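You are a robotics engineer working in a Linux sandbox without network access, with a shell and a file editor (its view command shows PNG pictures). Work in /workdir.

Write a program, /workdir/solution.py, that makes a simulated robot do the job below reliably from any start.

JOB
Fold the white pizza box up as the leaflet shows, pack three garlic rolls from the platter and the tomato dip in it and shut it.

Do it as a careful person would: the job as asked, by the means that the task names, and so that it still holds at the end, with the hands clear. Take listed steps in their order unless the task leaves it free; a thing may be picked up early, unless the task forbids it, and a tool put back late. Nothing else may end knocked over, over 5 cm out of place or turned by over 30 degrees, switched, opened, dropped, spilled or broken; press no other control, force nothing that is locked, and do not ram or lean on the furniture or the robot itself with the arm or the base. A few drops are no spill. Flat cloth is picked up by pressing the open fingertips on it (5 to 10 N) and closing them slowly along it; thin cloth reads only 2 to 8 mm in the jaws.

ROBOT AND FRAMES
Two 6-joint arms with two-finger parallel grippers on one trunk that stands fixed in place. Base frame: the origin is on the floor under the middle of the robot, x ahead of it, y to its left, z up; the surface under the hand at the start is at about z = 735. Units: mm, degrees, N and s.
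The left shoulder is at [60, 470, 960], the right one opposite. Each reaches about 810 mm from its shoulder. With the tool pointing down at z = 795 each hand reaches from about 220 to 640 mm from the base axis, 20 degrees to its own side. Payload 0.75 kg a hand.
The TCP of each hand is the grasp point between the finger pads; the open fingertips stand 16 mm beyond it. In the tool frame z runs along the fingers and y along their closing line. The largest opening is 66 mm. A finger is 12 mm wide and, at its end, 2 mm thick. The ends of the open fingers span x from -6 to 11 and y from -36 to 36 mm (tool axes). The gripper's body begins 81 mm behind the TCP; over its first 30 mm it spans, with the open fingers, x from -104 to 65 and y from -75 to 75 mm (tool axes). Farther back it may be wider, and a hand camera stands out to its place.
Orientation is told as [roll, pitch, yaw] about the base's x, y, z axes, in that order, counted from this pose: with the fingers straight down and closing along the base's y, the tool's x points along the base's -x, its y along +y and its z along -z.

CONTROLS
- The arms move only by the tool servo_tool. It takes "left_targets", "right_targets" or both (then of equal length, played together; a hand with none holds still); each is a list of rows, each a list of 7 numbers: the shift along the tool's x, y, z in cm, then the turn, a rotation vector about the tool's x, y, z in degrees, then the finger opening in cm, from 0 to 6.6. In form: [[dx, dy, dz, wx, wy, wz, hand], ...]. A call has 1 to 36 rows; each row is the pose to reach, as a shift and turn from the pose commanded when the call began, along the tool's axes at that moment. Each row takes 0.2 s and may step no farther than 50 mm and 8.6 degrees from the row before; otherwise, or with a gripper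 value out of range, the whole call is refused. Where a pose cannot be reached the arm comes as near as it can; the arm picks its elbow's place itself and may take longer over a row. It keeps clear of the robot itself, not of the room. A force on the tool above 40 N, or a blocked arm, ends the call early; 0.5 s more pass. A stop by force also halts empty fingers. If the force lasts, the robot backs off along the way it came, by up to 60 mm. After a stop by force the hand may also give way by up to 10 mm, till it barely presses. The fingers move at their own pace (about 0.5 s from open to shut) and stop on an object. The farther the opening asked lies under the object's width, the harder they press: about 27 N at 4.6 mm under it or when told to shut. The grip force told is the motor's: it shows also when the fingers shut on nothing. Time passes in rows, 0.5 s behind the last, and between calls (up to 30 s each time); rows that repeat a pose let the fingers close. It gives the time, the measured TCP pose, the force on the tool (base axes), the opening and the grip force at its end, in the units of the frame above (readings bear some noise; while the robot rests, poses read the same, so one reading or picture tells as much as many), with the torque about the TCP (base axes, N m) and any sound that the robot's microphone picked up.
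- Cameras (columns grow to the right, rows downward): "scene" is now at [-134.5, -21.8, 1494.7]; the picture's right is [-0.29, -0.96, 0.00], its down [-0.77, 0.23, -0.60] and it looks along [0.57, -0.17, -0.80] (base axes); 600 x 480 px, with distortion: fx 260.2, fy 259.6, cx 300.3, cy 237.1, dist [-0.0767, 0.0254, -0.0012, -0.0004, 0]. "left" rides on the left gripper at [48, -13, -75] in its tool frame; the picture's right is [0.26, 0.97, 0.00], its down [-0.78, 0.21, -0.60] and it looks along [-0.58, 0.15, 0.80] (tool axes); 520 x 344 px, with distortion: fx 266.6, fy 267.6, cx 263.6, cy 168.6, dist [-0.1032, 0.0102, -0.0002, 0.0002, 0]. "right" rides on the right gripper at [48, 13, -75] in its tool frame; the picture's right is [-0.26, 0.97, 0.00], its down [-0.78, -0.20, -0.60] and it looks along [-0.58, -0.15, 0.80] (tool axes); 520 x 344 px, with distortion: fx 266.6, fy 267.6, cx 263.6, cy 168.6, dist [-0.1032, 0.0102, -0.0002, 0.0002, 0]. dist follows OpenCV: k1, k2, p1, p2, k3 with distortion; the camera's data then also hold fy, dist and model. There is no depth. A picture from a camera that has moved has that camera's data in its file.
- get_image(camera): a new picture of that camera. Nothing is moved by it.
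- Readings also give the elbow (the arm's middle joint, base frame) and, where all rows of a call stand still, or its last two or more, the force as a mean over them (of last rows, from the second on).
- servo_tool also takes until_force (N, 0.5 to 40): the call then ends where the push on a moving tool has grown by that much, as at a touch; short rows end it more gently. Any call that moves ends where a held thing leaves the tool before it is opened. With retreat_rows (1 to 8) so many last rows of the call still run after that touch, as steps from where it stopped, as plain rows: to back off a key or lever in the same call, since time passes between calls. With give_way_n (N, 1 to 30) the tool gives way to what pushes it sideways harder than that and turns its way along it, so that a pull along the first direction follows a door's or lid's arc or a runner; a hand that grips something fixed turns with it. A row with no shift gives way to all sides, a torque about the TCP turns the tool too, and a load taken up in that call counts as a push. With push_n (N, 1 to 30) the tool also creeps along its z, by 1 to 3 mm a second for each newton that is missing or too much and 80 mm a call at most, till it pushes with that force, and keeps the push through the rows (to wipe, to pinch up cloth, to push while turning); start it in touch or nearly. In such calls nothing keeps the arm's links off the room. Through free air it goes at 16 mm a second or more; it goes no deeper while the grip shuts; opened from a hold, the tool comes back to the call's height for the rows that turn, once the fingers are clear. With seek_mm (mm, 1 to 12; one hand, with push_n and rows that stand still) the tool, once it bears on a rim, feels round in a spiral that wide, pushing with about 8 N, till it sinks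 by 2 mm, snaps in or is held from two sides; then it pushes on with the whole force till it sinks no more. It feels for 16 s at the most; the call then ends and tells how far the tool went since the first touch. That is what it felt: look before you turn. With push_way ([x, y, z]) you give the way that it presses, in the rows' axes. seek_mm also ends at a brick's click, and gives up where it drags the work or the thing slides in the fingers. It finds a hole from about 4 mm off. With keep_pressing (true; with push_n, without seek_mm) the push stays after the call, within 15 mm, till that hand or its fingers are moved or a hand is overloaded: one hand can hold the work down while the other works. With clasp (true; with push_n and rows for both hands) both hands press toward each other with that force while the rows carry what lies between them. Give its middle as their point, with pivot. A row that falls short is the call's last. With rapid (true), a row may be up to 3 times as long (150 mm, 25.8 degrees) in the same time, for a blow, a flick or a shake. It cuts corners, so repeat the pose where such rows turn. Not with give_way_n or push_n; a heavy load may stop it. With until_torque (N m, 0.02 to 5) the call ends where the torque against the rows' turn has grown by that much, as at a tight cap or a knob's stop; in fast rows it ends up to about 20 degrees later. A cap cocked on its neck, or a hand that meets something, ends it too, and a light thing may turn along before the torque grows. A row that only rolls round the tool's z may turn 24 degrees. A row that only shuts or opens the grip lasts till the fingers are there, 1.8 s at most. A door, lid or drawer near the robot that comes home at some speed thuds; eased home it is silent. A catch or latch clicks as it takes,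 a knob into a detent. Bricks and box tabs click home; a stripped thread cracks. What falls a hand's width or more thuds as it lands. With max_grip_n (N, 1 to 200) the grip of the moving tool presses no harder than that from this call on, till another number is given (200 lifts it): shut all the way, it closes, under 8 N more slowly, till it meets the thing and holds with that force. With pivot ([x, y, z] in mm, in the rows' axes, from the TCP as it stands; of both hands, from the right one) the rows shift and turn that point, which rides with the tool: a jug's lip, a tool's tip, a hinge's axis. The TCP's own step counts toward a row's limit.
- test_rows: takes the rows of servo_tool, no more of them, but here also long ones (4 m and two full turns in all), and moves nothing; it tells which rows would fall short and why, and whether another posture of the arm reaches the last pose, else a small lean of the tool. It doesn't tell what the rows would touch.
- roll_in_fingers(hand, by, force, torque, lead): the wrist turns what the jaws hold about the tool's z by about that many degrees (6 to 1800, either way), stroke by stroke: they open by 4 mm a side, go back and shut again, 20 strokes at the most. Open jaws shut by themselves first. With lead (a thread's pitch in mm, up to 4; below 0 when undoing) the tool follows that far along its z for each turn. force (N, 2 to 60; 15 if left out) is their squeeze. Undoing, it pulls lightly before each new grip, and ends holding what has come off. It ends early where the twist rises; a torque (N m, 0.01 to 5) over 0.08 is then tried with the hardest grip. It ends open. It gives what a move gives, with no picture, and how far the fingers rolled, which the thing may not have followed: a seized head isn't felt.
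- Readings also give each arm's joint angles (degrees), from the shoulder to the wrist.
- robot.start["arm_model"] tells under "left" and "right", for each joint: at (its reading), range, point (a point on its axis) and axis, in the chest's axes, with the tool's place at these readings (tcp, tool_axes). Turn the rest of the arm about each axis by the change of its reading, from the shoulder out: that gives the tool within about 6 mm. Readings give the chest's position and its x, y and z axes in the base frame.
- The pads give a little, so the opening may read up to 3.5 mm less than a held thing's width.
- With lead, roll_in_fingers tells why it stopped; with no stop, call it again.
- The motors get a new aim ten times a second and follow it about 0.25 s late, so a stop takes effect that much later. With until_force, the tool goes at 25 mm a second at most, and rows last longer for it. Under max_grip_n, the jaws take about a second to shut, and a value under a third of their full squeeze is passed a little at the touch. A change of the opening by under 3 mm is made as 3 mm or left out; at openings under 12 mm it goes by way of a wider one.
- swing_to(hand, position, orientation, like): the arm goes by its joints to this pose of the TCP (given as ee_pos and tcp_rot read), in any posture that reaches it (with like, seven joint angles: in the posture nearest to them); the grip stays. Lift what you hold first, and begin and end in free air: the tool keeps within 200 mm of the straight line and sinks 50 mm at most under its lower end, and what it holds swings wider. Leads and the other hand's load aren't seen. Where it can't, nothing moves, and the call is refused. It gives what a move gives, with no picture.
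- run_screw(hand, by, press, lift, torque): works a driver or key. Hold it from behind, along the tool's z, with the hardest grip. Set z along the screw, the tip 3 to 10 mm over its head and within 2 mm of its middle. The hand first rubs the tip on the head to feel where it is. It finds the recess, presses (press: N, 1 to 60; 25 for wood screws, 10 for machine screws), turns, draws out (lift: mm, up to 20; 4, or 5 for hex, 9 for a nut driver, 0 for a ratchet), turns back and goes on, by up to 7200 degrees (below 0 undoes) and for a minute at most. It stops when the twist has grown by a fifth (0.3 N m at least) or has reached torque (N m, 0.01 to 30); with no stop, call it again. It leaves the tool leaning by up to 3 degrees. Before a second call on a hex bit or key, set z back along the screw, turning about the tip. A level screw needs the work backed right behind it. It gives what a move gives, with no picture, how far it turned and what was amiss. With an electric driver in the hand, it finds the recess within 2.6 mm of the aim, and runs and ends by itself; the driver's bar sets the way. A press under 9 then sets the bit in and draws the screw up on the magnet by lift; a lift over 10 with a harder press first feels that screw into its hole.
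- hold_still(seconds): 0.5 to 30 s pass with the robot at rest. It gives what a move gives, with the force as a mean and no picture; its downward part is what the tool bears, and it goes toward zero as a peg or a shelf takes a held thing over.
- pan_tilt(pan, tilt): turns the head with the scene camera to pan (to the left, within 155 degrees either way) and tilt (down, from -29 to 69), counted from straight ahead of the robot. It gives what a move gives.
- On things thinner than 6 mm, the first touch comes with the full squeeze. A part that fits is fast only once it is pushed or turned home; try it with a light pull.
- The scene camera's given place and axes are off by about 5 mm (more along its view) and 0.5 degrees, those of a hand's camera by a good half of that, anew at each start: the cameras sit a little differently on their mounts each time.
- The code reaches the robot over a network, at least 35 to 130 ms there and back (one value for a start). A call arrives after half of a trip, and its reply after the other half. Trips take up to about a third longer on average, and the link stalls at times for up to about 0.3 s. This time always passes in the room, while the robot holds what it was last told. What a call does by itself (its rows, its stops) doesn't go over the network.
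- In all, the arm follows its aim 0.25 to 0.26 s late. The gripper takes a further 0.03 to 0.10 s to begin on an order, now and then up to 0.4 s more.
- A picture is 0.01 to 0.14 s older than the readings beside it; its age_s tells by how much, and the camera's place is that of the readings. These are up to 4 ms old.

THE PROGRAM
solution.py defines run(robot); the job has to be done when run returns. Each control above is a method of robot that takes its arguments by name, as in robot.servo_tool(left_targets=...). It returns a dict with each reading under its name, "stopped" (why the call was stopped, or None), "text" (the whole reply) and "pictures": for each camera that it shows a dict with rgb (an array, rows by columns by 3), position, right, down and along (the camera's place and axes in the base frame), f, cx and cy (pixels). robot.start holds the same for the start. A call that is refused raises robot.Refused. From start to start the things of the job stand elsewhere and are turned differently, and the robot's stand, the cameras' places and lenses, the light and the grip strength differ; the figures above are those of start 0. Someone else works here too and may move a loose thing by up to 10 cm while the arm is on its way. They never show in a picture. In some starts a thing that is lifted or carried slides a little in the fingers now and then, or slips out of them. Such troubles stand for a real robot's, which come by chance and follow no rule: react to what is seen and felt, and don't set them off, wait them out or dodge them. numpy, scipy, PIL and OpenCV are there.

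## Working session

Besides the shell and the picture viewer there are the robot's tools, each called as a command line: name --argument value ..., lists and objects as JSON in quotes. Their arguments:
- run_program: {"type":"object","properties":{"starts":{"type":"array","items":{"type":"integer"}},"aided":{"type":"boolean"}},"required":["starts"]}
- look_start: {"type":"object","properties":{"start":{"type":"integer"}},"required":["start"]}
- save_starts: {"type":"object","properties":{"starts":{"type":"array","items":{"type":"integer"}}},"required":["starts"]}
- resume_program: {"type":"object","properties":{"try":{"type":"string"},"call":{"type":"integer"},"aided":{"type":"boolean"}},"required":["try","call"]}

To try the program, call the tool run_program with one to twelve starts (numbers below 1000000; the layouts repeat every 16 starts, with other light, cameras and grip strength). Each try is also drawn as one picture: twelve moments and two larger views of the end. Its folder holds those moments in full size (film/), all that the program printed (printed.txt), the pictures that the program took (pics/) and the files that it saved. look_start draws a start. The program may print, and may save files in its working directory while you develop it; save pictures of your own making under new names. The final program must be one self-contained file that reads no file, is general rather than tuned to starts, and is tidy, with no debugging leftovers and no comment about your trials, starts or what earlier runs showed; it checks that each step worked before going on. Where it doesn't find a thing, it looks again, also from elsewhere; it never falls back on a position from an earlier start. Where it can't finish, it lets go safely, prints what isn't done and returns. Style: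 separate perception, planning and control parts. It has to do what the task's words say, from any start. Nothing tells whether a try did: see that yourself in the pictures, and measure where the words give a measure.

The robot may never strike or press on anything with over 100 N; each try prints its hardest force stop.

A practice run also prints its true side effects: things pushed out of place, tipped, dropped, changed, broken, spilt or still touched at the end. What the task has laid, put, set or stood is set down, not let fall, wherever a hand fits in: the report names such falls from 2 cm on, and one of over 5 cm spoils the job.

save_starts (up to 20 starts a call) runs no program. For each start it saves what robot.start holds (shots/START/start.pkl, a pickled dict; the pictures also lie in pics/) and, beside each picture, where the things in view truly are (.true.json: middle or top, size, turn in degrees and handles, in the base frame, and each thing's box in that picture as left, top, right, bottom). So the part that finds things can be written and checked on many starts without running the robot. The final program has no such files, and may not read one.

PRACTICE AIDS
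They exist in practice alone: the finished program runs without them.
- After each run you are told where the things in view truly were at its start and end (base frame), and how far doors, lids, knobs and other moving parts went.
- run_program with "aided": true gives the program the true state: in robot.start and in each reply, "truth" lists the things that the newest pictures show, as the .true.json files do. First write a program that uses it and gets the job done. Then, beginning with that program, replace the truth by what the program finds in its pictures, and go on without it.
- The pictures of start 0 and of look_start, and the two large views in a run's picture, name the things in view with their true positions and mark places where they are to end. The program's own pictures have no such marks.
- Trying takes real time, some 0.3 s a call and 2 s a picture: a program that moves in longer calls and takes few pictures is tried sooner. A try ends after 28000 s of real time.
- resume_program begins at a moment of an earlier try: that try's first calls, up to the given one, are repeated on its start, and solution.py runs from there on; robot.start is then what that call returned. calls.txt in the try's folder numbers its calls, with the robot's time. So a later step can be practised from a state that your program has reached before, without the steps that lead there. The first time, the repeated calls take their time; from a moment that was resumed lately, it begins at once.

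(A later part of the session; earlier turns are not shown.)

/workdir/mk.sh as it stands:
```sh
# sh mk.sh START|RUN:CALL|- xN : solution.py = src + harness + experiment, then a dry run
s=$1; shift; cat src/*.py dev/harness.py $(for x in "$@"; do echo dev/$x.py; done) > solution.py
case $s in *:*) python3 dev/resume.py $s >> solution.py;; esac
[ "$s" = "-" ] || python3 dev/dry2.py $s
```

```bash
cd /workdir && sed -n 290,306p src/h_job.py && cat dev/harness.py dev/all.py dev/lg.sh && sh mk.sh - all && wc solution.py
```

```text
        self.insist(arm, [at(90, 26, stand=94)] * 2 + [at(88, 26, 50, 90), at(88, WIDE, 70)], swing=8.2)
        self.tracker.expect(box.but({name: 86, side: 89}), 4, 2)

    def fold_ears(self):
        """The inner wall is eased first: once the ears are in, the hand has no room to start it."""
        self.ease_up("inner", 7)
        self.press_down(self.right, on_lid(self.box, y=-270), 24)
        self.locate(pitch=-25)
        for name in ("far back ear", "near back ear", "near front ear", "far front ear"):
            for _ in range(3):
                self.turn_ear(name)
                self.locate(PANELS[name].hinge[1] / 2, {name: 45, PANELS[name].parent: 4}, pitch=-25)
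                if self.box.angles[name] > 77:
                    break
            if self.box.angles[name] < 70:
                raise Failed(f"the {name} would not stay in")
        self.rise(self.right, 90)


# ---------------- development harness (not part of the final program) ----------------
import pickle, sys, time
LOG=[]
def say(*a): LOG.append(' '.join(map(str,a)))
np.set_printoptions(precision=1, suppress=True, linewidth=220)
TRUE={'right side':'near side','left side':'far side','right front ear':'near front ear','left front ear':'far front ear','right back ear':'near back ear','left back ear':'far back ear','front wall':'front','wall top':'top','inner wall':'inner','back wall':'back','lid':'lid','right lid wing':'near wing','left lid wing':'far wing','lid flap':'flap'}
ABBR={'near side':'Sn','far side':'Sf','near front ear':'Efn','far front ear':'Eff','near back ear':'Ebn','far back ear':'Ebf','front':'F','top':'T','inner':'I','back':'B','lid':'L','near wing':'Wn','far wing':'Wf','flap':'P','floor':'_'}
def true_box(things,old=None):
    b=old.copy() if old else Box(0,0,0); b.z=getattr(old,'z',0); b.tilt=getattr(old,'tilt',0); b.fresh=set()
    for t in things or []:
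        if t['name']=='white pizza box': b.x,b.y,b.yaw=*t['centre'][:2],wrap(t['yaw']+180); b.z=t['centre'][2]-736; b.tilt=t['tilt']
        elif t['name'][16:] in TRUE: b.angles[TRUE[t['name'][16:]]]=t['now']; b.fresh.add(TRUE[t['name'][16:]])
    return b
def fmt(b,only=None):
    return '(%.0f,%.0f,%.0f%s) '%(b.x,b.y,b.yaw,' z%d t%d'%(b.z,b.tilt) if getattr(b,'z',0)>1 or getattr(b,'tilt',0)>1 else '')+' '.join('%s%s%.0f'%(ABBR[k],'=' if k in getattr(b,'fresh',[k]) else '~',v) for k,v in b.angles.items() if abs(v)>1.5 and (only is None or k in only))
class Logged:
    def __init__(s,robot):
        s._r=robot; s.start=robot.start; s.Refused=robot.Refused; s.log=[]; s.snap=None; s.snaps={}; s.n=RESUME['n'] if 'RESUME' in globals() else 0; s.truth=true_box(robot.start.get('truth')); s.time=robot.start.get('time',0)
        s.log.append(('start',{},robot.start,None))
    def __getattr__(s,name):
        f=getattr(s._r,name)
        def call(**k):
            if s.snap: s.snaps[s.n]=s.snap()
            r=f(**k); s.n+=name!='test_rows'; s.truth=true_box(r.get('truth'),s.truth); s.time=r.get('time',s.time)
            fr=sys._getframe(1); st=[]
            while fr and len(st)<7:
                st.append('%s:%d'%(fr.f_code.co_name,fr.f_lineno)); fr=fr.f_back
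            st=[x for x in st if x.split(':')[0] not in('play','move','<lambda>')][:4]
            s.log.append((name,k,r,st))
            if r.get('stopped') and 'as was asked' not in r['stopped']: say('   STOP',s.n,st[:2],r['stopped'][11:80])
            for l in r.get('text','').split('\n'):
                if 'out of reach' in l: say('   SHORT',s.n,st[:3],l[:5],l[55:140])
                if 'heard' in l: say('   SOUND',s.n,l[:80])
            return r
        return call
    def save(s): pickle.dump(s.log,open('out.pkl','wb'))
class Dev(Packer):
    """prints estimate against truth; with aid=True wrong angles are put right from the truth"""
    aid=False; only=None
    def __init__(s,robot):
        s.R=Logged(robot); st=dict(robot.start); s.dry=st.get('dry'); s.fits=[]
        if 'RESUME' in globals(): st['arm_model']=RESUME['model']
        Packer.__init__(s,s.R,st); s.start=st; take=s.tracker.take; T=s.tracker
        s.R.snap=lambda: dict(state=T.state.tolist(),doubt=T.doubt.tolist(),angles={k:float(v) for k,v in T.angles.items()},
            arms={h:[[x.tolist() for x in (q.place,q.axes,np.array(q.opening),q.force)] for q in (a.aim,a.goal)]+[a.lag.tolist(),a.trim.tolist()] for h,a in s.motion.arms.items()})
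        if 'RESUME' in globals():
            T.state,T.doubt,T.angles=np.array(RESUME['state']),np.array(RESUME['doubt']),dict(RESUME['angles'])
            for h,a in s.motion.arms.items():
                q=T.state[T.PART[h]]; a.calibrate(q[:6],q[6:9])
                if 'arms' in RESUME: q=RESUME['arms'][h]; a.aim,a.goal,a.lag,a.trim=Pose(*q[0]),Pose(*q[1]),np.array(q[2]),np.array(q[3])
        def logged_take(view,fit):
            before=s.tracker.box; e0=view.error.copy(); ok=take(view,fit) if not s.dry else True
            s.fits.append((s.R.n,view.place,view.axes,view.pivot,e0,fit.error,(before.x,before.y,before.yaw,before.angles),(fit.box.x,fit.box.y,fit.box.yaw,fit.box.angles),fit.count,fit.share,ok)); s.new=True
            return ok
        s.tracker.take=logged_take; s.new=False
        if s.dry: s.tracker.look=lambda *a,**k: True; s.tracker.find=lambda *a,**k: True
    def note(s,tag,crease=None,inset=0,arm=None):
        arm=arm or s.left; t=s.R.truth; b=s.box; line='%3d %3.0fs %s'%(s.R.n,s.R.time,tag)
        if s.new:
            s.new=False; f=s.fits[-1]; line+=' fit %d %.2f%s d(%.0f,%.0f,%.0f)'%(f[8],f[9],'' if f[10] else ' REJECTED',b.x-t.x,b.y-t.y,b.yaw-t.yaw)
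            for k,v in t.angles.items():
                if k in t.fresh and abs(v-b.angles[k])>6: line+=' !%s=%.0f'%(ABBR[k],b.angles[k])
        else:
            A=t.axes.T; p=t.local(arm.pose.tip(crease.inner if crease else 0))
            line+=' tip %s F %s T %s g %.0f/%.0f'%(p.round().astype(int),(A@arm.force).round().astype(int),(A@arm.torque).round(1),arm.reading.opening,arm.grip)
        say(line,'|',fmt(t,s.only))
    def save(s):
        open('log.txt','w').write('\n'.join(LOG)+'\n'); print(LOG[-1] if LOG else '')
        s.R.snaps[s.R.n]=s.R.snap(); s.R.save(); pickle.dump(dict(snaps=s.R.snaps,first=RESUME['n'] if 'RESUME' in globals() else 0,fits=s.fits,state=s.tracker.state,doubt=s.tracker.doubt),open('fits.pkl','wb'))
def guarded(f):
    def run(robot):
        D=Dev(robot)
        try: f(D)
        except Exception:
            import traceback; traceback.print_exc(file=sys.stdout if not D.dry else sys.stderr)
        finally: D.save()
    return run
ONLY=[[],[],['far side','near side','far front ear'],[k for k in PANELS if 'side' in k or k.endswith(' ear') or k=='inner'],['front','top','inner','far side','near side','far front ear','near front ear'],['flap','far wing','near wing'],['back','lid','flap'],['back'],['back','lid','flap','far wing','near wing']]
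def do_steps(D,first=0,last=9):
    for i,(name,step) in list(enumerate(steps_of(D,D.start)))[first:last]:
        D.only=ONLY[i]; say('## %d %s n=%d t=%.0f'%(i,name,D.R.n,D.R.time))
        try: step()
        except (Failed,D.R.Refused) as e:
            D.only=None; D.let_go(); D.note('FAILED %s: %s'%(name,e)); return
    D.only=None; D.R.get_image(camera='scene'); D.note('DONE')
@guarded
def run(D): do_steps(D)
# sh dev/lg.sh RUN [sed-range] : compact log
grep -v "held thing" runs/$1*/log.txt | sed -e 's/ T \[[^]]*\]//' -e 's/  */ /g' -e 's/\[ /[/g' | sed -n "${2:-1,\$}p" | cut -c1-${3:-170}
 1810 10699 92947 solution.py
```

```bash
cd /workdir && cat src/a_geom.py src/b_model.py src/e_track.py src/c_wares.py
```

```text
import re

import cv2
import numpy as np
from scipy.linalg import block_diag
from scipy.spatial.transform import Rotation

# ----------------------------------------------------------------------------------------------
# Geometry (mm and degrees throughout)
# ----------------------------------------------------------------------------------------------

TABLE = 735.0
EX, EY, UP = np.eye(3)
HANDS = ("left", "right")
TOOL_DOWN = np.diag([-1.0, 1.0, -1.0])
WIDE = 66.0
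TIP = np.array([3.5, 0, 15.7])


def vec(*values):
    return np.array(values, float)


def unit(v):
    return np.asarray(v, float) / np.linalg.norm(v)


def cos_sin(angle):
    return np.cos(np.radians(angle)), np.sin(np.radians(angle))


def cross_matrix(v):
    return np.cross(np.eye(3), v)


def turn(rotation_vector):
    """Rotation matrix of a rotation vector."""
    return cv2.Rodrigues(np.radians(np.asarray(rotation_vector, float)))[0]


def turn_of(matrix):
    """Rotation vector of a rotation matrix."""
    return np.degrees(Rotation.from_matrix(matrix).as_rotvec())


def tool_axes(roll_pitch_yaw):
    return Rotation.from_euler("xyz", roll_pitch_yaw, degrees=True).as_matrix() @ TOOL_DOWN


def tool(heading, pitch=0.0):
    """Tool axes with the hand camera looking toward `heading` and the fingers pitched that way."""
    return turn(UP * heading) @ turn(-EY * pitch) @ TOOL_DOWN


def wrap(angle):
    return (angle + 180.0) % 360.0 - 180.0


class Pose:
    """A pose of the tool, with the finger opening and the force that it is to exert there."""

    def __init__(self, place, axes, opening, force=(0, 0, 0)):
        self.place, self.axes = np.array(place, float), np.array(axes, float)
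        self.opening, self.force = float(opening), np.array(force, float)

    @staticmethod
    def at_tip(tip, axes, opening, finger=0, force=(0, 0, 0)):
        """The pose that has a fingertip (-1 or +1 along the tool's y; 0 for their middle) at `tip`."""
        return Pose(tip - axes @ (TIP + EY * finger * opening / 2), axes, opening, force)

    def tip(self, finger=0):
        return self.place + self.axes @ (TIP + EY * finger * self.opening / 2)

    def but(self, shift=(0, 0, 0), opening=None, force=None):
        return Pose(self.place + shift, self.axes, self.opening if opening is None else opening,
                    self.force if force is None else force)

    def towards(self, other, share):
        return Pose(self.place + share * (other.place - self.place),
                    self.axes @ turn(share * turn_of(self.axes.T @ other.axes)),
                    self.opening + share * (other.opening - self.opening), self.force + share * (other.force - self.force))

    def steps_to(self, other, step, swing):
        distance, angle = np.linalg.norm(other.place - self.place), np.linalg.norm(turn_of(self.axes.T @ other.axes))
        return max(1, int(np.ceil(max(distance / step, angle / swing) - 1e-6)))


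# ----------------------------------------------------------------------------------------------
# The box. Its frame lies on the table under the middle of the floor panel, with Y toward the
# front wall and the lid at -Y. Outlines are those of the flat blank.
# ----------------------------------------------------------------------------------------------

CARD = 3.0


class Panel:
    """A panel of the blank: it hangs on `parent` at the crease through `hinge` and runs along `out`."""

    def __init__(self, parent, hinge, out, outline):
        self.parent = parent
        self.hinge = vec(*hinge, CARD / 2)
        self.out = vec(*out, 0)
        self.axis = np.cross(self.out, UP)
        self.outline = np.array(outline, float)
        if cv2.contourArea(self.outline.astype(np.float32), oriented=True) < 0:
            self.outline = self.outline[::-1]
        self.length = ((self.outline - self.hinge[:2]) @ self.out[:2]).max()


def mirrored(half):
    return list(half) + [(-x, y) for x, y in reversed(half)]


def make_panels():
    panels = {
        "floor": Panel(None, (0, 0), (1, 0), mirrored([(81.5, -81.5), (81.5, 81.3)])),
        "front": Panel("floor", (0, 81.3), (0, 1), mirrored([(82.6, 81.3), (82.6, 134.1)])),
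        "top": Panel("front", (0, 134.1), (0, 1), mirrored([(78.5, 134.1), (78.5, 141)])),
        "inner": Panel("top", (0, 141), (0, 1), mirrored([(78.5, 141), (77, 193), (62, 193), (60, 196), (29, 196), (27, 193)])),
        "back": Panel("floor", (0, -81.5), (0, -1), mirrored([(81.3, -81.5), (81.3, -134.5)])),
        "lid": Panel("back", (0, -134.5), (0, -1), mirrored([(77, -134.5), (77, -287.8)])),
        "flap": Panel("lid", (0, -287.8), (0, -1), mirrored([(72.5, -287.8), (60.5, -331.5)])),
    }
    for s, side in ((1, "far"), (-1, "near")):
        panels[side + " side"] = Panel("floor", (s * 81.5, 0), (s, 0),
                                       [(s * 81.5, -78.3), (s * 135, -78.3), (s * 135, 78.3), (s * 81.5, 78.3)])
        for e, end in ((1, "front"), (-1, "back")):
            ear = [(84.3, 78.3), (132.7, 78.3), (132.7, 120.5), (123, 137.2), (84.3, 137.2)]
            panels[f"{side} {end} ear"] = Panel(side + " side", (s * 108, e * 78.3), (0, e), [(s * x, e * y) for x, y in ear])
        wing = [(77, -138), (94.5, -148), (110, -166.5), (121.5, -188.5), (121.5, -262.5), (77, -281)]
        panels[side + " wing"] = Panel("lid", (s * 77, -210), (s, 0), [(s * x, y) for x, y in wing])
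    return panels


PANELS = make_panels()


class Box:
    """Where the box lies and how far each crease is folded."""

    def __init__(self, x, y, yaw, angles=None):
        self.x, self.y, self.yaw = float(x), float(y), float(yaw)
        self.angles = {name: 0.0 for name in PANELS} if angles is None else dict(angles)

    def copy(self):
        return Box(self.x, self.y, self.yaw, self.angles)

    def but(self, angles):
        return Box(self.x, self.y, self.yaw, {**self.angles, **angles})

    @property
    def axes(self):
        return turn(UP * self.yaw)

    def world(self, point):
        return np.asarray(point, float) @ self.axes.T + vec(self.x, self.y, TABLE)

    def local(self, point):
        return (np.asarray(point, float) - vec(self.x, self.y, TABLE)) @ self.axes

    def frames(self):
        """For each panel the rotation and shift that take its flat points to the base frame."""
        frames = {}
        for name, panel in PANELS.items():
            if panel.parent is None:
                frames[name] = self.axes, vec(self.x, self.y, TABLE)
            else:
                rotation, shift = frames[panel.parent]
                fold = turn(panel.axis * self.angles[name])
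                frames[name] = rotation @ fold, rotation @ (panel.hinge - fold @ panel.hinge) + shift
        return frames


# ----------------------------------------------------------------------------------------------
# Perception: one running estimate of the box, of the cameras' mounts and of the arms' errors
# ----------------------------------------------------------------------------------------------

class Tracker:
    """A Kalman filter over the box's place, the scene camera's mount, and for each arm its joint
    offsets, the shift of its base and its camera's mount."""
    PART = {"scene": slice(3, 9), "left": slice(9, 24), "right": slice(24, 39)}
    HAND_SPREAD = vec(0.8, 0.8, 0.8, 2.5, 2, 2.5, 4, 4, 3, 3, 2, 3.3, 0.3, 0.3, 0.3)
    SCENE_SPREAD = vec(4, 4, 7, 0.5, 0.5, 0.5)
    VIEW_SPREAD = vec(0.8, 0.8, 0.8, 0.2, 0.2, 0.2)

    def __init__(self, robot, arms):
        self.robot, self.arms = robot, arms
        self.state = np.zeros(39)
        self.doubt = np.diag(np.r_[300, 300, 90, self.SCENE_SPREAD, self.HAND_SPREAD, self.HAND_SPREAD] ** 2)
        self.angles = {name: 0.0 for name in PANELS}

    @property
    def box(self):
        return Box(*self.state[:3], self.angles)

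    def expect(self, box=None, shift=0.0, yaw=0.0):
        """The box has been handled: it should now be as given, give or take."""
        if box is not None:
            self.state[:3], self.angles = (box.x, box.y, box.yaw), dict(box.angles)
        self.doubt[:3, :3] += np.diag(vec(shift, shift, yaw) ** 2)

    def update(self, slopes, noise, change, remaining=None):
        """Take in a measurement of `slopes @ state`, or, with `remaining`, a finished fit of it."""
        expected = slopes @ self.doubt @ slopes.T + noise
        gain = self.doubt @ slopes.T @ np.linalg.inv(expected)
        self.state = self.state + gain @ change
        self.doubt = self.doubt - gain @ (expected if remaining is None else expected - remaining) @ gain.T
        for name, arm in self.arms.items():
            part = self.state[self.PART[name]]
            arm.calibrate(part[:6], part[6:9])

    def see_fingers(self, name, picture):
        """Find a hand camera's mount from a picture of its open fingers."""
        hand = self.arms[name].reading
        view = View(picture)
        shift, contrast = camera_shift(view, hand)
        if contrast > 0.4:
            lever = TIP - hand.axes.T @ (view.place - hand.place)
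            slopes = np.zeros((3, 39))
            slopes[:, self.PART[name]][:, 9:] = np.c_[np.eye(3), -np.radians(cross_matrix(lever))]
            self.update(slopes, np.diag(vec(0.5, 0.4, 0.8) ** 2), shift - slopes @ self.state)
        return contrast > 0.4

    def view(self, camera, picture=None):
        """A picture with its camera where it truly is; `slopes` tells how that depends on the state."""
        picture = picture or self.robot.get_image(camera=camera)["pictures"][camera]
        view, part = View(picture), self.state[self.PART[camera]]
        if camera == "scene":
            slopes = block_diag(view.axes, view.axes)
            view.error = slopes @ part
        else:
            arm = self.arms[camera]
            read, true = arm.reading, arm.pose
            rotation = true.axes @ turn(part[12:]) @ read.axes.T
            lever = view.place - read.place
            place = true.place + true.axes @ (read.axes.T @ lever + part[9:12])
            view.pivot = read.place
            view.error = np.r_[place - read.place - rotation @ lever, turn_of(rotation)]
            jacobian = arm.chain.jacobian(arm.joints + arm.offsets)[2]
            slopes = np.block([[np.radians(jacobian[:3]), np.eye(3), true.axes, np.radians(cross_matrix(lever)) @ true.axes],
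                               [jacobian[3:], np.zeros((3, 6)), true.axes]])
        view.slopes = np.zeros((9, 39))
        view.slopes[:3, :3], view.slopes[3:, self.PART[camera]] = np.eye(3), slopes
        return view

    def fit(self, view, creases, start):
        noise = np.diag(np.r_[0.01, 0.01, 0.01, self.VIEW_SPREAD] ** 2)
        doubt = view.slopes @ self.doubt @ view.slopes.T + noise
        error = view.error.copy()
        fit = Fit(self.box, view, doubt, {}, start, (12, 8, 5, 3)) if not creases else None
        if creases:
            steady = Fit(start, view, doubt, creases, start, (12, 8, 5))
            start = steady.box.but(self.angles)
            for name, spread in creases.items():
                start = search_angle(start, view, name, spread) if spread > 4 else start
            view.error = error
        else:
            start = fit.box
        view.error = error
        fit = Fit(self.box, view, doubt, creases, start, (8, 5, 3, 2, 2))
        fit.noise = noise
        view.error = error
        return fit

    def take(self, view, fit):
        """Take a fit in if it is good."""
        self.last = view, fit
        if fit.count < 25 or fit.share < 0.45:
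            return False
        self.update(view.slopes, fit.noise, fit.change, fit.covariance[:9, :9])
        self.angles = dict(fit.box.angles)
        view.error = fit.error
        return True

    def look(self, camera, creases=None, reach=0, picture=None):
        """Bring the estimate up to date with a picture. `creases` names the angles in doubt, with their spread."""
        view, box = self.view(camera, picture), self.box
        view.classify(Sight(box, view).points)
        start = search_pose(box, view, reach, reach / 6, np.linspace(-reach / 4, reach / 4, 7)) if reach else box
        return self.take(view, self.fit(view, creases or {}, start))

    def find(self, picture=None):
        """Search the table for the box with the scene camera, about where it was last known."""
        view, box = self.view("scene", picture), self.box
        view.classify(table_grid((box.x, box.y), 220))
        coarse = search_pose(box, view, 160, 16, range(-48, 49, 6))
        start = search_pose(coarse, view, 16, 4, range(-6, 7, 2))
        known = self.state.copy(), self.doubt.copy()
        self.expect(start, 60, 20)
        if self.take(view, self.fit(view, {}, start)):
            return True
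        self.state, self.doubt = known
        return False


# ----------------------------------------------------------------------------------------------
# Perception: the food
# ----------------------------------------------------------------------------------------------

PLATTER = 12.0


class Food:
    """A kind of round food: the mix of red, green and blue that sets it off, and the height and radius of what shows."""

    def __init__(self, name, mix, height, radius, contrast):
        self.name, self.mix, self.height, self.radius, self.contrast = name, np.float32(mix), height, radius, contrast


ROLL = Food("garlic roll", (0.3, 0.7, -1), 14.0, 23.0, 0.085)
DIP = Food("tomato dip", (1, -1.5, 0.5), 26.0, 18.0, 0.16)


def find_food(view, food, centre, reach, ground=PLATTER, step=2.0):
    """Where such food stands within `reach` of `centre`, if it stands `ground` above the table; the clearest first."""
    margin = food.radius + 14
    line = np.arange(-reach - margin, reach + margin + 0.1, step)
    grid = np.stack(np.meshgrid(centre[0] + line, centre[1] + line, [TABLE + ground + food.height], indexing="ij"), -1)[:, :, 0]
    pixels = view.project(grid)
    image = cv2.GaussianBlur(view.rgb, (0, 0), 0.7)
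    everything = image[::4, ::4].reshape(-1, 3)
    bright = everything[everything.mean(1) > np.percentile(everything.mean(1), 55)]
    wood = np.percentile(bright @ food.mix / bright.mean(1), 75)
    colours = sample(image, pixels) / np.median(bright.mean(1))
    tint = colours @ food.mix
    span = np.arange(-int(margin / step), int(margin / step) + 1) * step
    radius, sector = np.hypot(span, span[:, None]), (np.arctan2(span, span[:, None]) * 4 / np.pi).round() % 8

    def mean(values, mask):
        return cv2.filter2D(values, -1, (mask / mask.sum()).astype(np.float32))

    disc = mean(tint, radius < food.radius)
    ring = np.sort([mean(tint, (np.abs(radius - food.radius - 6.5) < 3.5) & (sector == k)) for k in range(8)], axis=0)
    weakest = np.min([mean(tint, (radius < food.radius - 4) & (sector // 2 == k)) for k in range(4)], axis=0)
    score = (disc - ring.mean(0)) * view.holds(pixels, 4)
    good = (score == cv2.dilate(score, np.ones((15, 15)))) & (score > food.contrast) & (weakest - ring[5] > food.contrast / 3)
    good &= disc > (wood + 0.12) * mean(colours.mean(2), radius < food.radius)
    good &= np.abs(grid[..., :2] - centre[:2]).max(-1) <= reach
    return list(grid[good][np.argsort(-score[good])] - UP * food.height)


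def ground_under(view, place):
    """Whether a piece of food stands on the dark platter or on the table: the height of that."""
    angles = np.arange(0, 360, 10)
    circle = np.c_[(*cos_sin(angles), 0 * angles)]
    near, far = (sample(view.rgb, view.project(place + circle * radius)).sum(1) for radius in (37, 90))
    return PLATTER if np.percentile(near, 60) < 0.75 * np.percentile(far, 75) else 0.0
```

run_program --starts '[4,1,6,10]' --aided true

```text
start 4: the program ran to its end; ended at 21 s after 16 calls; force stops 0; side effects: none; picture: runs/042_start4/film.png
truly, at the start (base frame, mm): white pizza box middle [407.0, 173.0, 736.0], turned -178.0 degrees; garlic roll middle [378.0, -264.0, 760.0], turned -163.0 degrees; white pizza box inside top [407.0, 172.0, 738.0], turned -178.0 degrees; garlic roll middle [452.0, -295.0, 760.0], turned -123.0 degrees; garlic roll middle [305.0, -233.0, 760.0], turned 157.0 degrees; tomato dip middle [525.0, -326.0, 760.0], turned -113.0 degrees; white pizza box right back ear middle [303.0, 62.0, 736.0], turned to 0.0 degrees (shut 90.0, open 0.0); white pizza box back wall middle [411.0, 65.0, 736.0], turned to -0.0 degrees (shut 90.0, open 0.0); white pizza box right lid wing middle [318.0, -45.0, 736.0], turned to 0.0 degrees (shut 90.0, open 0.0); white pizza box lid middle [415.0, -38.0, 736.0], turned to 0.0 degrees (shut 90.0, open 0.0); white pizza box right side middle [299.0, 169.0, 736.0], turned to -0.0 degrees (shut 90.0, open 0.0); platter middle [415.0, -280.0, 741.0], turned -113.0 degrees; white pizza box left back ear middle [519.0, 70.0, 736.0], turned to 0.0 degrees (shut 90.0, open 0.0); white pizza box left lid wing middle [513.0, -37.0, 736.0], turned to 0.0 degrees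 (shut 90.0, open 0.0); white pizza box lid flap middle [419.0, -136.0, 736.0], turned to 0.0 degrees (shut 90.0, open 0.0); white pizza box left side middle [515.0, 178.0, 736.0], turned to -0.0 degrees (shut 90.0, open 0.0)
truly, at the end (base frame, mm): white pizza box middle [407.0, 173.0, 736.0], turned -178.0 degrees; garlic roll middle [378.0, -264.0, 760.0], turned -163.0 degrees; white pizza box inside top [407.0, 172.0, 738.0], turned -178.0 degrees; garlic roll middle [452.0, -295.0, 760.0], turned -123.0 degrees; garlic roll middle [305.0, -233.0, 760.0], turned 157.0 degrees; tomato dip middle [525.0, -326.0, 760.0], turned -113.0 degrees; white pizza box inner wall middle [400.0, 341.0, 736.0], turned to -0.0 degrees (shut 90.0, open 0.0); white pizza box wall top middle [402.0, 312.0, 736.0], turned to -0.0 degrees (shut 90.0, open 0.0); white pizza box front wall middle [403.0, 282.0, 736.0], turned to -0.0 degrees (shut 90.0, open 0.0); white pizza box left front ear middle [511.0, 285.0, 736.0], turned to -0.0 degrees (shut 90.0, open 0.0); white pizza box right front ear middle [295.0, 277.0, 736.0], turned to -0.0 degrees (shut 90.0, open 0.0); white pizza box left side middle [515.0, 178.0, 736.0], turned to -0.0 degrees (shut 90.0, open 0.0); white pizza box right side middle [299.0, 169.0, 736.0], turned to -0.0 degrees (shut 90.0, open 0.0); platter middle [415.0, -280.0, 741.0], turned -113.0 degrees; white pizza box lid flap middle [419.0, -136.0, 736.0], turned to 0.0 degrees (shut 90.0, open 0.0); white pizza box back wall middle [411.0, 65.0, 736.0], turned to -0.0 degrees (shut 90.0, open 0.0)
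truly, parts that move: white pizza box right back ear turns from 90 (shut) to 0 (open) degrees: 0 at the start, 0 to 0 on the way, 0 at the end; white pizza box back wall turns from 90 (shut) to 0 (open) degrees: -0 at the start, -0 to -0 on the way, -0 at the end; white pizza box right lid wing turns from 90 (shut) to 0 (open) degrees: 0 at the start, 0 to 0 on the way, 0 at the end; white pizza box lid turns from 90 (shut) to 0 (open) degrees: 0 at the start, 0 to 0 on the way, 0 at the end; white pizza box right side turns from 90 (shut) to 0 (open) degrees: -0 at the start, -0 to -0 on the way, -0 at the end; white pizza box left back ear turns from 90 (shut) to 0 (open) degrees: 0 at the start, 0 to 0 on the way, 0 at the end; white pizza box left lid wing turns from 90 (shut) to 0 (open) degrees: 0 at the start, 0 to 0 on the way, 0 at the end; white pizza box lid flap turns from 90 (shut) to 0 (open) degrees: 0 at the start, 0 to 0 on the way, 0 at the end
 16  21s FAILED find the blank: the box is not seen where and as it should be tip [ 10 171 212] F [-1 -1 -2] T [-0.  -0.1  0. ] g 66/0 | (407,173,2)

start 1: the program ran to its end; ended at 1041 s after 565 calls; force stops 1, the hardest at 40 N; side effects: none; picture: runs/042_start1/film.png
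truly, at the start (base frame, mm): white pizza box middle [381.0, 103.0, 736.0], turned -139.0 degrees; garlic roll middle [332.0, -466.0, 760.0], turned -107.0 degrees; white pizza box inside top [382.0, 101.0, 738.0], turned -139.0 degrees; garlic roll middle [354.0, -389.0, 760.0], turned -67.0 degrees; garlic roll middle [377.0, -312.0, 760.0], turned -27.0 degrees; tomato dip middle [400.0, -236.0, 760.0], turned -17.0 degrees; platter middle [366.0, -351.0, 741.0], turned -17.0 degrees; white pizza box right side middle [299.0, 32.0, 736.0], turned to -0.0 degrees (shut 90.0, open 0.0); white pizza box right back ear middle [369.0, -49.0, 736.0], turned to 0.0 degrees (shut 90.0, open 0.0); white pizza box back wall middle [451.0, 20.0, 736.0], turned to -0.0 degrees (shut 90.0, open 0.0); white pizza box right front ear middle [229.0, 114.0, 736.0], turned to -0.0 degrees (shut 90.0, open 0.0); white pizza box front wall middle [311.0, 185.0, 736.0], turned to -0.0 degrees (shut 90.0, open 0.0); white pizza box left side middle [463.0, 173.0, 736.0], turned to -0.0 degrees (shut 90.0, open 0.0); white pizza box right lid wing middle [447.0, -124.0, 736.0], turned to 0.0 degrees (shut 90.0, open 0.0); white pizza box wall top middle [291.0, 208.0, 736.0], turned to -0.0 degrees (shut 90.0, open 0.0); white pizza box lid middle [518.0, -58.0, 736.0], turned to 0.0 degrees (shut 90.0, open 0.0)
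truly, at the end (base frame, mm): white pizza box middle [422.0, -28.0, 736.0], turned 88.0 degrees; garlic roll middle [395.0, -58.0, 751.0], turned 20.0 degrees; white pizza box inside top [421.0, -28.0, 738.0], turned 88.0 degrees; garlic roll middle [455.0, 8.0, 752.0], turned -22.0 degrees; garlic roll middle [390.0, 1.0, 751.0], turned 27.0 degrees; tomato dip middle [444.0, -57.0, 751.0], turned 82.0 degrees; white pizza box right lid wing middle [241.0, 52.0, 824.0], turned to 100.5 degrees (shut 90.0, open 0.0); white pizza box right back ear middle [345.0, 27.0, 763.0], turned to 88.0 degrees (shut 90.0, open 0.0); white pizza box lid middle [231.0, -21.0, 805.0], turned to -1.0 degrees (shut 90.0, open 0.0); white pizza box lid flap middle [161.0, -18.0, 867.0], turned to 44.4 degrees (shut 90.0, open 0.0); white pizza box right side middle [425.0, 54.0, 763.0], turned to 89.8 degrees (shut 90.0, open 0.0); white pizza box back wall middle [318.0, -24.0, 751.0], turned to 32.6 degrees (shut 90.0, open 0.0); white pizza box left lid wing middle [236.0, -94.0, 824.0], turned to 100.3 degrees (shut 90.0, open 0.0); white pizza box left back ear middle [340.0, -77.0, 763.0], turned to 86.1 degrees (shut 90.0, open 0.0); platter middle [366.0, -350.0, 741.0], turned -17.0 degrees; white pizza box wall top middle [501.0, -31.0, 789.0], turned to 94.7 degrees (shut 90.0, open 0.0)
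truly, parts that move: white pizza box right side turns from 90 (shut) to 0 (open) degrees: -0 at the start, -0 to 155.3 on the way, 89.8 at the end; white pizza box right back ear turns from 90 (shut) to 0 (open) degrees: 0 at the start, -59.8 to 162.9 on the way, 88 at the end; white pizza box back wall turns from 90 (shut) to 0 (open) degrees: -0 at the start, -2.1 to 33.8 on the way, 32.6 at the end; white pizza box right front ear turns from 90 (shut) to 0 (open) degrees: -0 at the start, -59.9 to 159.6 on the way, 89.6 at the end; white pizza box front wall turns from 90 (shut) to 0 (open) degrees: -0 at the start, -0.2 to 90.5 on the way, 89.5 at the end; white pizza box left side turns from 90 (shut) to 0 (open) degrees: -0 at the start, -0 to 161.4 on the way, 89.7 at the end; white pizza box right lid wing turns from 90 (shut) to 0 (open) degrees: 0 at the start, 0 to 172 on the way, 100.5 at the end; white pizza box wall top turns from 90 (shut) to 0 (open) degrees: -0 at the start, -0 to 97.9 on the way, 94.7 at the end
565 1041s FAILED shut the lid: the box is not seen where and as it should be tip [-97 -89 211] F [ 0  0 -1] T [ 0. -0.  0.] g 66/0 | (422,-28,-92) F~90 T=95 I~85 B=33 P=44 Sf~90 Eff~90 Ebf=86 Wf=100 Sn=90 Efn~90 Ebn=88 Wn=100

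start 6: the program ran to its end; ended at 1004 s after 543 calls; force stops 0; side effects: none; picture: runs/042_start6/film.png
truly, at the start (base frame, mm): white pizza box middle [467.0, 313.0, 736.0], turned 179.0 degrees; garlic roll middle [483.0, -247.0, 760.0], turned 83.0 degrees; white pizza box inside top [467.0, 312.0, 738.0], turned 179.0 degrees; garlic roll middle [563.0, -243.0, 760.0], turned 43.0 degrees; garlic roll middle [643.0, -238.0, 760.0], turned 3.0 degrees; tomato dip middle [403.0, -251.0, 760.0], turned 93.0 degrees; white pizza box right lid wing middle [365.0, 101.0, 736.0], turned to 0.0 degrees (shut 90.0, open 0.0); platter middle [523.0, -245.0, 741.0], turned 93.0 degrees; white pizza box right back ear middle [357.0, 208.0, 736.0], turned to 0.0 degrees (shut 90.0, open 0.0); white pizza box lid flap middle [460.0, 4.0, 736.0], turned to 0.0 degrees (shut 90.0, open 0.0); white pizza box lid middle [462.0, 102.0, 736.0], turned to 0.0 degrees (shut 90.0, open 0.0); white pizza box back wall middle [465.0, 205.0, 736.0], turned to -0.0 degrees (shut 90.0, open 0.0); white pizza box right side middle [359.0, 316.0, 736.0], turned to -0.0 degrees (shut 90.0, open 0.0); white pizza box left lid wing middle [560.0, 97.0, 736.0], turned to 0.0 degrees (shut 90.0, open 0.0); white pizza box left back ear middle [573.0, 203.0, 736.0], turned to 0.0 degrees (shut 90.0, open 0.0); white pizza box right front ear middle [362.0, 423.0, 736.0], turned to -0.0 degrees (shut 90.0, open 0.0)
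truly, at the end (base frame, mm): white pizza box middle [425.0, -17.0, 736.0], turned 89.0 degrees; garlic roll middle [394.0, -63.0, 751.0], turned 60.0 degrees; white pizza box inside top [423.0, -17.0, 738.0], turned 89.0 degrees; garlic roll middle [453.0, 9.0, 752.0], turned 81.0 degrees; garlic roll middle [483.0, -247.0, 760.0], turned 83.0 degrees; tomato dip middle [403.0, -251.0, 760.0], turned 93.0 degrees; white pizza box wall top middle [503.0, -19.0, 789.0], turned to 93.9 degrees (shut 90.0, open 0.0); white pizza box right side middle [427.0, 64.0, 763.0], turned to 90.9 degrees (shut 90.0, open 0.0); white pizza box front wall middle [507.0, -19.0, 763.0], turned to 89.5 degrees (shut 90.0, open 0.0); white pizza box inner wall middle [500.0, -19.0, 763.0], turned to 85.3 degrees (shut 90.0, open 0.0); white pizza box right back ear middle [346.0, 36.0, 763.0], turned to 86.9 degrees (shut 90.0, open 0.0); white pizza box left lid wing middle [237.0, -87.0, 822.0], turned to 99.2 degrees (shut 90.0, open 0.0); white pizza box left side middle [423.0, -99.0, 763.0], turned to 89.8 degrees (shut 90.0, open 0.0); white pizza box left back ear middle [345.0, -68.0, 763.0], turned to 88.8 degrees (shut 90.0, open 0.0); white pizza box right lid wing middle [241.0, 60.0, 821.0], turned to 100.5 degrees (shut 90.0, open 0.0); white pizza box back wall middle [321.0, -15.0, 750.0], turned to 31.3 degrees (shut 90.0, open 0.0)
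truly, parts that move: white pizza box right lid wing turns from 90 (shut) to 0 (open) degrees: 0 at the start, 0 to 172 on the way, 100.5 at the end; white pizza box right back ear turns from 90 (shut) to 0 (open) degrees: 0 at the start, -78.9 to 160.1 on the way, 86.9 at the end; white pizza box lid flap turns from 90 (shut) to 0 (open) degrees: 0 at the start, 0 to 96.9 on the way, 49.5 at the end; white pizza box lid turns from 90 (shut) to 0 (open) degrees: 0 at the start, -1.5 to 13.3 on the way, -1.3 at the end; white pizza box back wall turns from 90 (shut) to 0 (open) degrees: -0 at the start, -0.6 to 33.2 on the way, 31.3 at the end; white pizza box right side turns from 90 (shut) to 0 (open) degrees: -0 at the start, -0 to 161.6 on the way, 90.9 at the end; white pizza box left lid wing turns from 90 (shut) to 0 (open) degrees: 0 at the start, 0 to 172 on the way, 99.2 at the end; white pizza box left back ear turns from 90 (shut) to 0 (open) degrees: 0 at the start, -78.9 to 160.7 on the way, 88.8 at the end
543 1004s FAILED pack the rolls and the dip: the box is not seen where and as it should be tip [-93  79 233] F [ 0 -1  0] T [ 0. -0.  0.] g 66/0 | (425,-17,-91) F=90 T=94 I=85 B~31 P~50 Sf=90 Eff=90 Ebf=89 Wf=99 Sn=91 Efn~90 Ebn=87 Wn=100

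start 10: the program ran to its end; ended at 1021 s after 551 calls; force stops 1, the hardest at 46 N; side effects: none; picture: runs/042_start10/film.png
truly, at the start (base frame, mm): white pizza box middle [342.0, 153.0, 736.0], turned -148.0 degrees; garlic roll middle [376.0, -377.0, 760.0], turned -8.0 degrees; white pizza box inside top [343.0, 152.0, 738.0], turned -148.0 degrees; garlic roll middle [430.0, -437.0, 760.0], turned -48.0 degrees; garlic roll middle [323.0, -317.0, 760.0], turned 32.0 degrees; tomato dip middle [270.0, -258.0, 760.0], turned 42.0 degrees; white pizza box right back ear middle [307.0, 5.0, 736.0], turned to 0.0 degrees (shut 90.0, open 0.0); white pizza box right lid wing middle [372.0, -81.0, 736.0], turned to 0.0 degrees (shut 90.0, open 0.0); white pizza box right side middle [250.0, 96.0, 736.0], turned to -0.0 degrees (shut 90.0, open 0.0); white pizza box back wall middle [399.0, 61.0, 736.0], turned to -0.0 degrees (shut 90.0, open 0.0); platter middle [350.0, -347.0, 741.0], turned 42.0 degrees; white pizza box lid middle [453.0, -27.0, 736.0], turned to 0.0 degrees (shut 90.0, open 0.0); white pizza box lid flap middle [504.0, -111.0, 736.0], turned to 0.0 degrees (shut 90.0, open 0.0); white pizza box right front ear middle [194.0, 188.0, 736.0], turned to -0.0 degrees (shut 90.0, open 0.0); white pizza box left back ear middle [490.0, 118.0, 736.0], turned to 0.0 degrees (shut 90.0, open 0.0); white pizza box left lid wing middle [538.0, 21.0, 736.0], turned to 0.0 degrees (shut 90.0, open 0.0)
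truly, at the end (base frame, mm): white pizza box middle [387.0, 205.0, 736.0], turned 180.0 degrees; white pizza box wall top middle [387.0, 283.0, 789.0], turned to 94.6 degrees (shut 90.0, open 0.0); white pizza box front wall middle [387.0, 286.0, 763.0], turned to 89.5 degrees (shut 90.0, open 0.0); white pizza box lid flap middle [387.0, 275.0, 766.0], turned to 87.0 degrees (shut 90.0, open 0.0); white pizza box inner wall middle [387.0, 279.0, 763.0], turned to 84.6 degrees (shut 90.0, open 0.0); white pizza box lid middle [387.0, 198.0, 789.0], turned to 92.8 degrees (shut 90.0, open 0.0); white pizza box right lid wing middle [313.0, 201.0, 769.0], turned to 100.2 degrees (shut 90.0, open 0.0); white pizza box right side middle [305.0, 205.0, 763.0], turned to 89.8 degrees (shut 90.0, open 0.0); platter middle [350.0, -347.0, 741.0], turned 42.0 degrees; white pizza box left side middle [468.0, 205.0, 763.0], turned to 89.8 degrees (shut 90.0, open 0.0); white pizza box back wall middle [387.0, 122.0, 763.0], turned to 87.7 degrees (shut 90.0, open 0.0); blue t-shirt middle [635.0, 522.0, 783.0], its own corners (two of the hem, then the upper outer ends) [[541.0, 507.0, 742.0], [645.0, 542.0, 741.0], [565.0, 386.0, 751.0], [562.0, 577.0, 740.0]], the middle of its top edge [749.0, 497.0, 743.0], 12% lying open; small wash basket middle [645.0, 500.0, 785.0], turned -86.0 degrees; pizza box leaflet middle [709.0, 95.0, 868.0], turned -85.0 degrees
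truly, parts that move: white pizza box right back ear turns from 90 (shut) to 0 (open) degrees: 0 at the start, -56.2 to 161.9 on the way, 89.5 at the end; white pizza box right lid wing turns from 90 (shut) to 0 (open) degrees: 0 at the start, 0 to 172 on the way, 100.2 at the end; white pizza box right side turns from 90 (shut) to 0 (open) degrees: -0 at the start, -0 to 154.3 on the way, 89.8 at the end; white pizza box back wall turns from 90 (shut) to 0 (open) degrees: -0 at the start, -0.8 to 90.5 on the way, 87.7 at the end; white pizza box lid turns from 90 (shut) to 0 (open) degrees: 0 at the start, -1 to 92.8 on the way, 92.8 at the end; white pizza box lid flap turns from 90 (shut) to 0 (open) degrees: 0 at the start, 0 to 115.9 on the way, 87 at the end; white pizza box right front ear turns from 90 (shut) to 0 (open) degrees: -0 at the start, -56.2 to 160.5 on the way, 89.6 at the end; white pizza box left back ear turns from 90 (shut) to 0 (open) degrees: 0 at the start, -78.6 to 160.8 on the way, 89.5 at the end
551 1020s DONE tip [-40 130 184] F [ 0  0 -2] T [ 0. -0.  0.] g 66/0 | (387,205,0) F=90 T=95 I=85 B~88 L=93 P=87 Sf=90 Eff=90 Ebf~90 Wf~99 Sn=90 Efn~90 Ebn=90 Wn=100
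```

```bash
cd /workdir; cat runs/042_start4/log.txt; echo; sh dev/lg.sh 042_start1/ | tail -42; 
```

```text
## 0 find the blank n=0 t=0
  0   0s scene fit 373 0.96 d(-1,-7,0) | (407,173,2) 
  2   4s inspect fit 28 0.11 REJECTED d(-1,-7,0) | (407,173,2) 
  4   6s inspect fit 22 0.11 REJECTED d(-1,-7,0) | (407,173,2) 
  6   8s inspect fit 57 0.23 REJECTED d(-1,-7,0) | (407,173,2) 
  8  11s find fit 370 0.95 d(-1,-8,0) | (407,173,2) 
 10  13s inspect fit 54 0.26 REJECTED d(-1,-8,0) | (407,173,2) 
 12  16s inspect fit 51 0.19 REJECTED d(-1,-8,0) | (407,173,2) 
 16  21s FAILED find the blank: the box is not seen where and as it should be tip [ 10 171 212] F [-1 -1 -2] T [-0.  -0.1  0. ] g 66/0 | (407,173,2) 
grep: runs/042_start1/*/log.txt: No such file or directory
```

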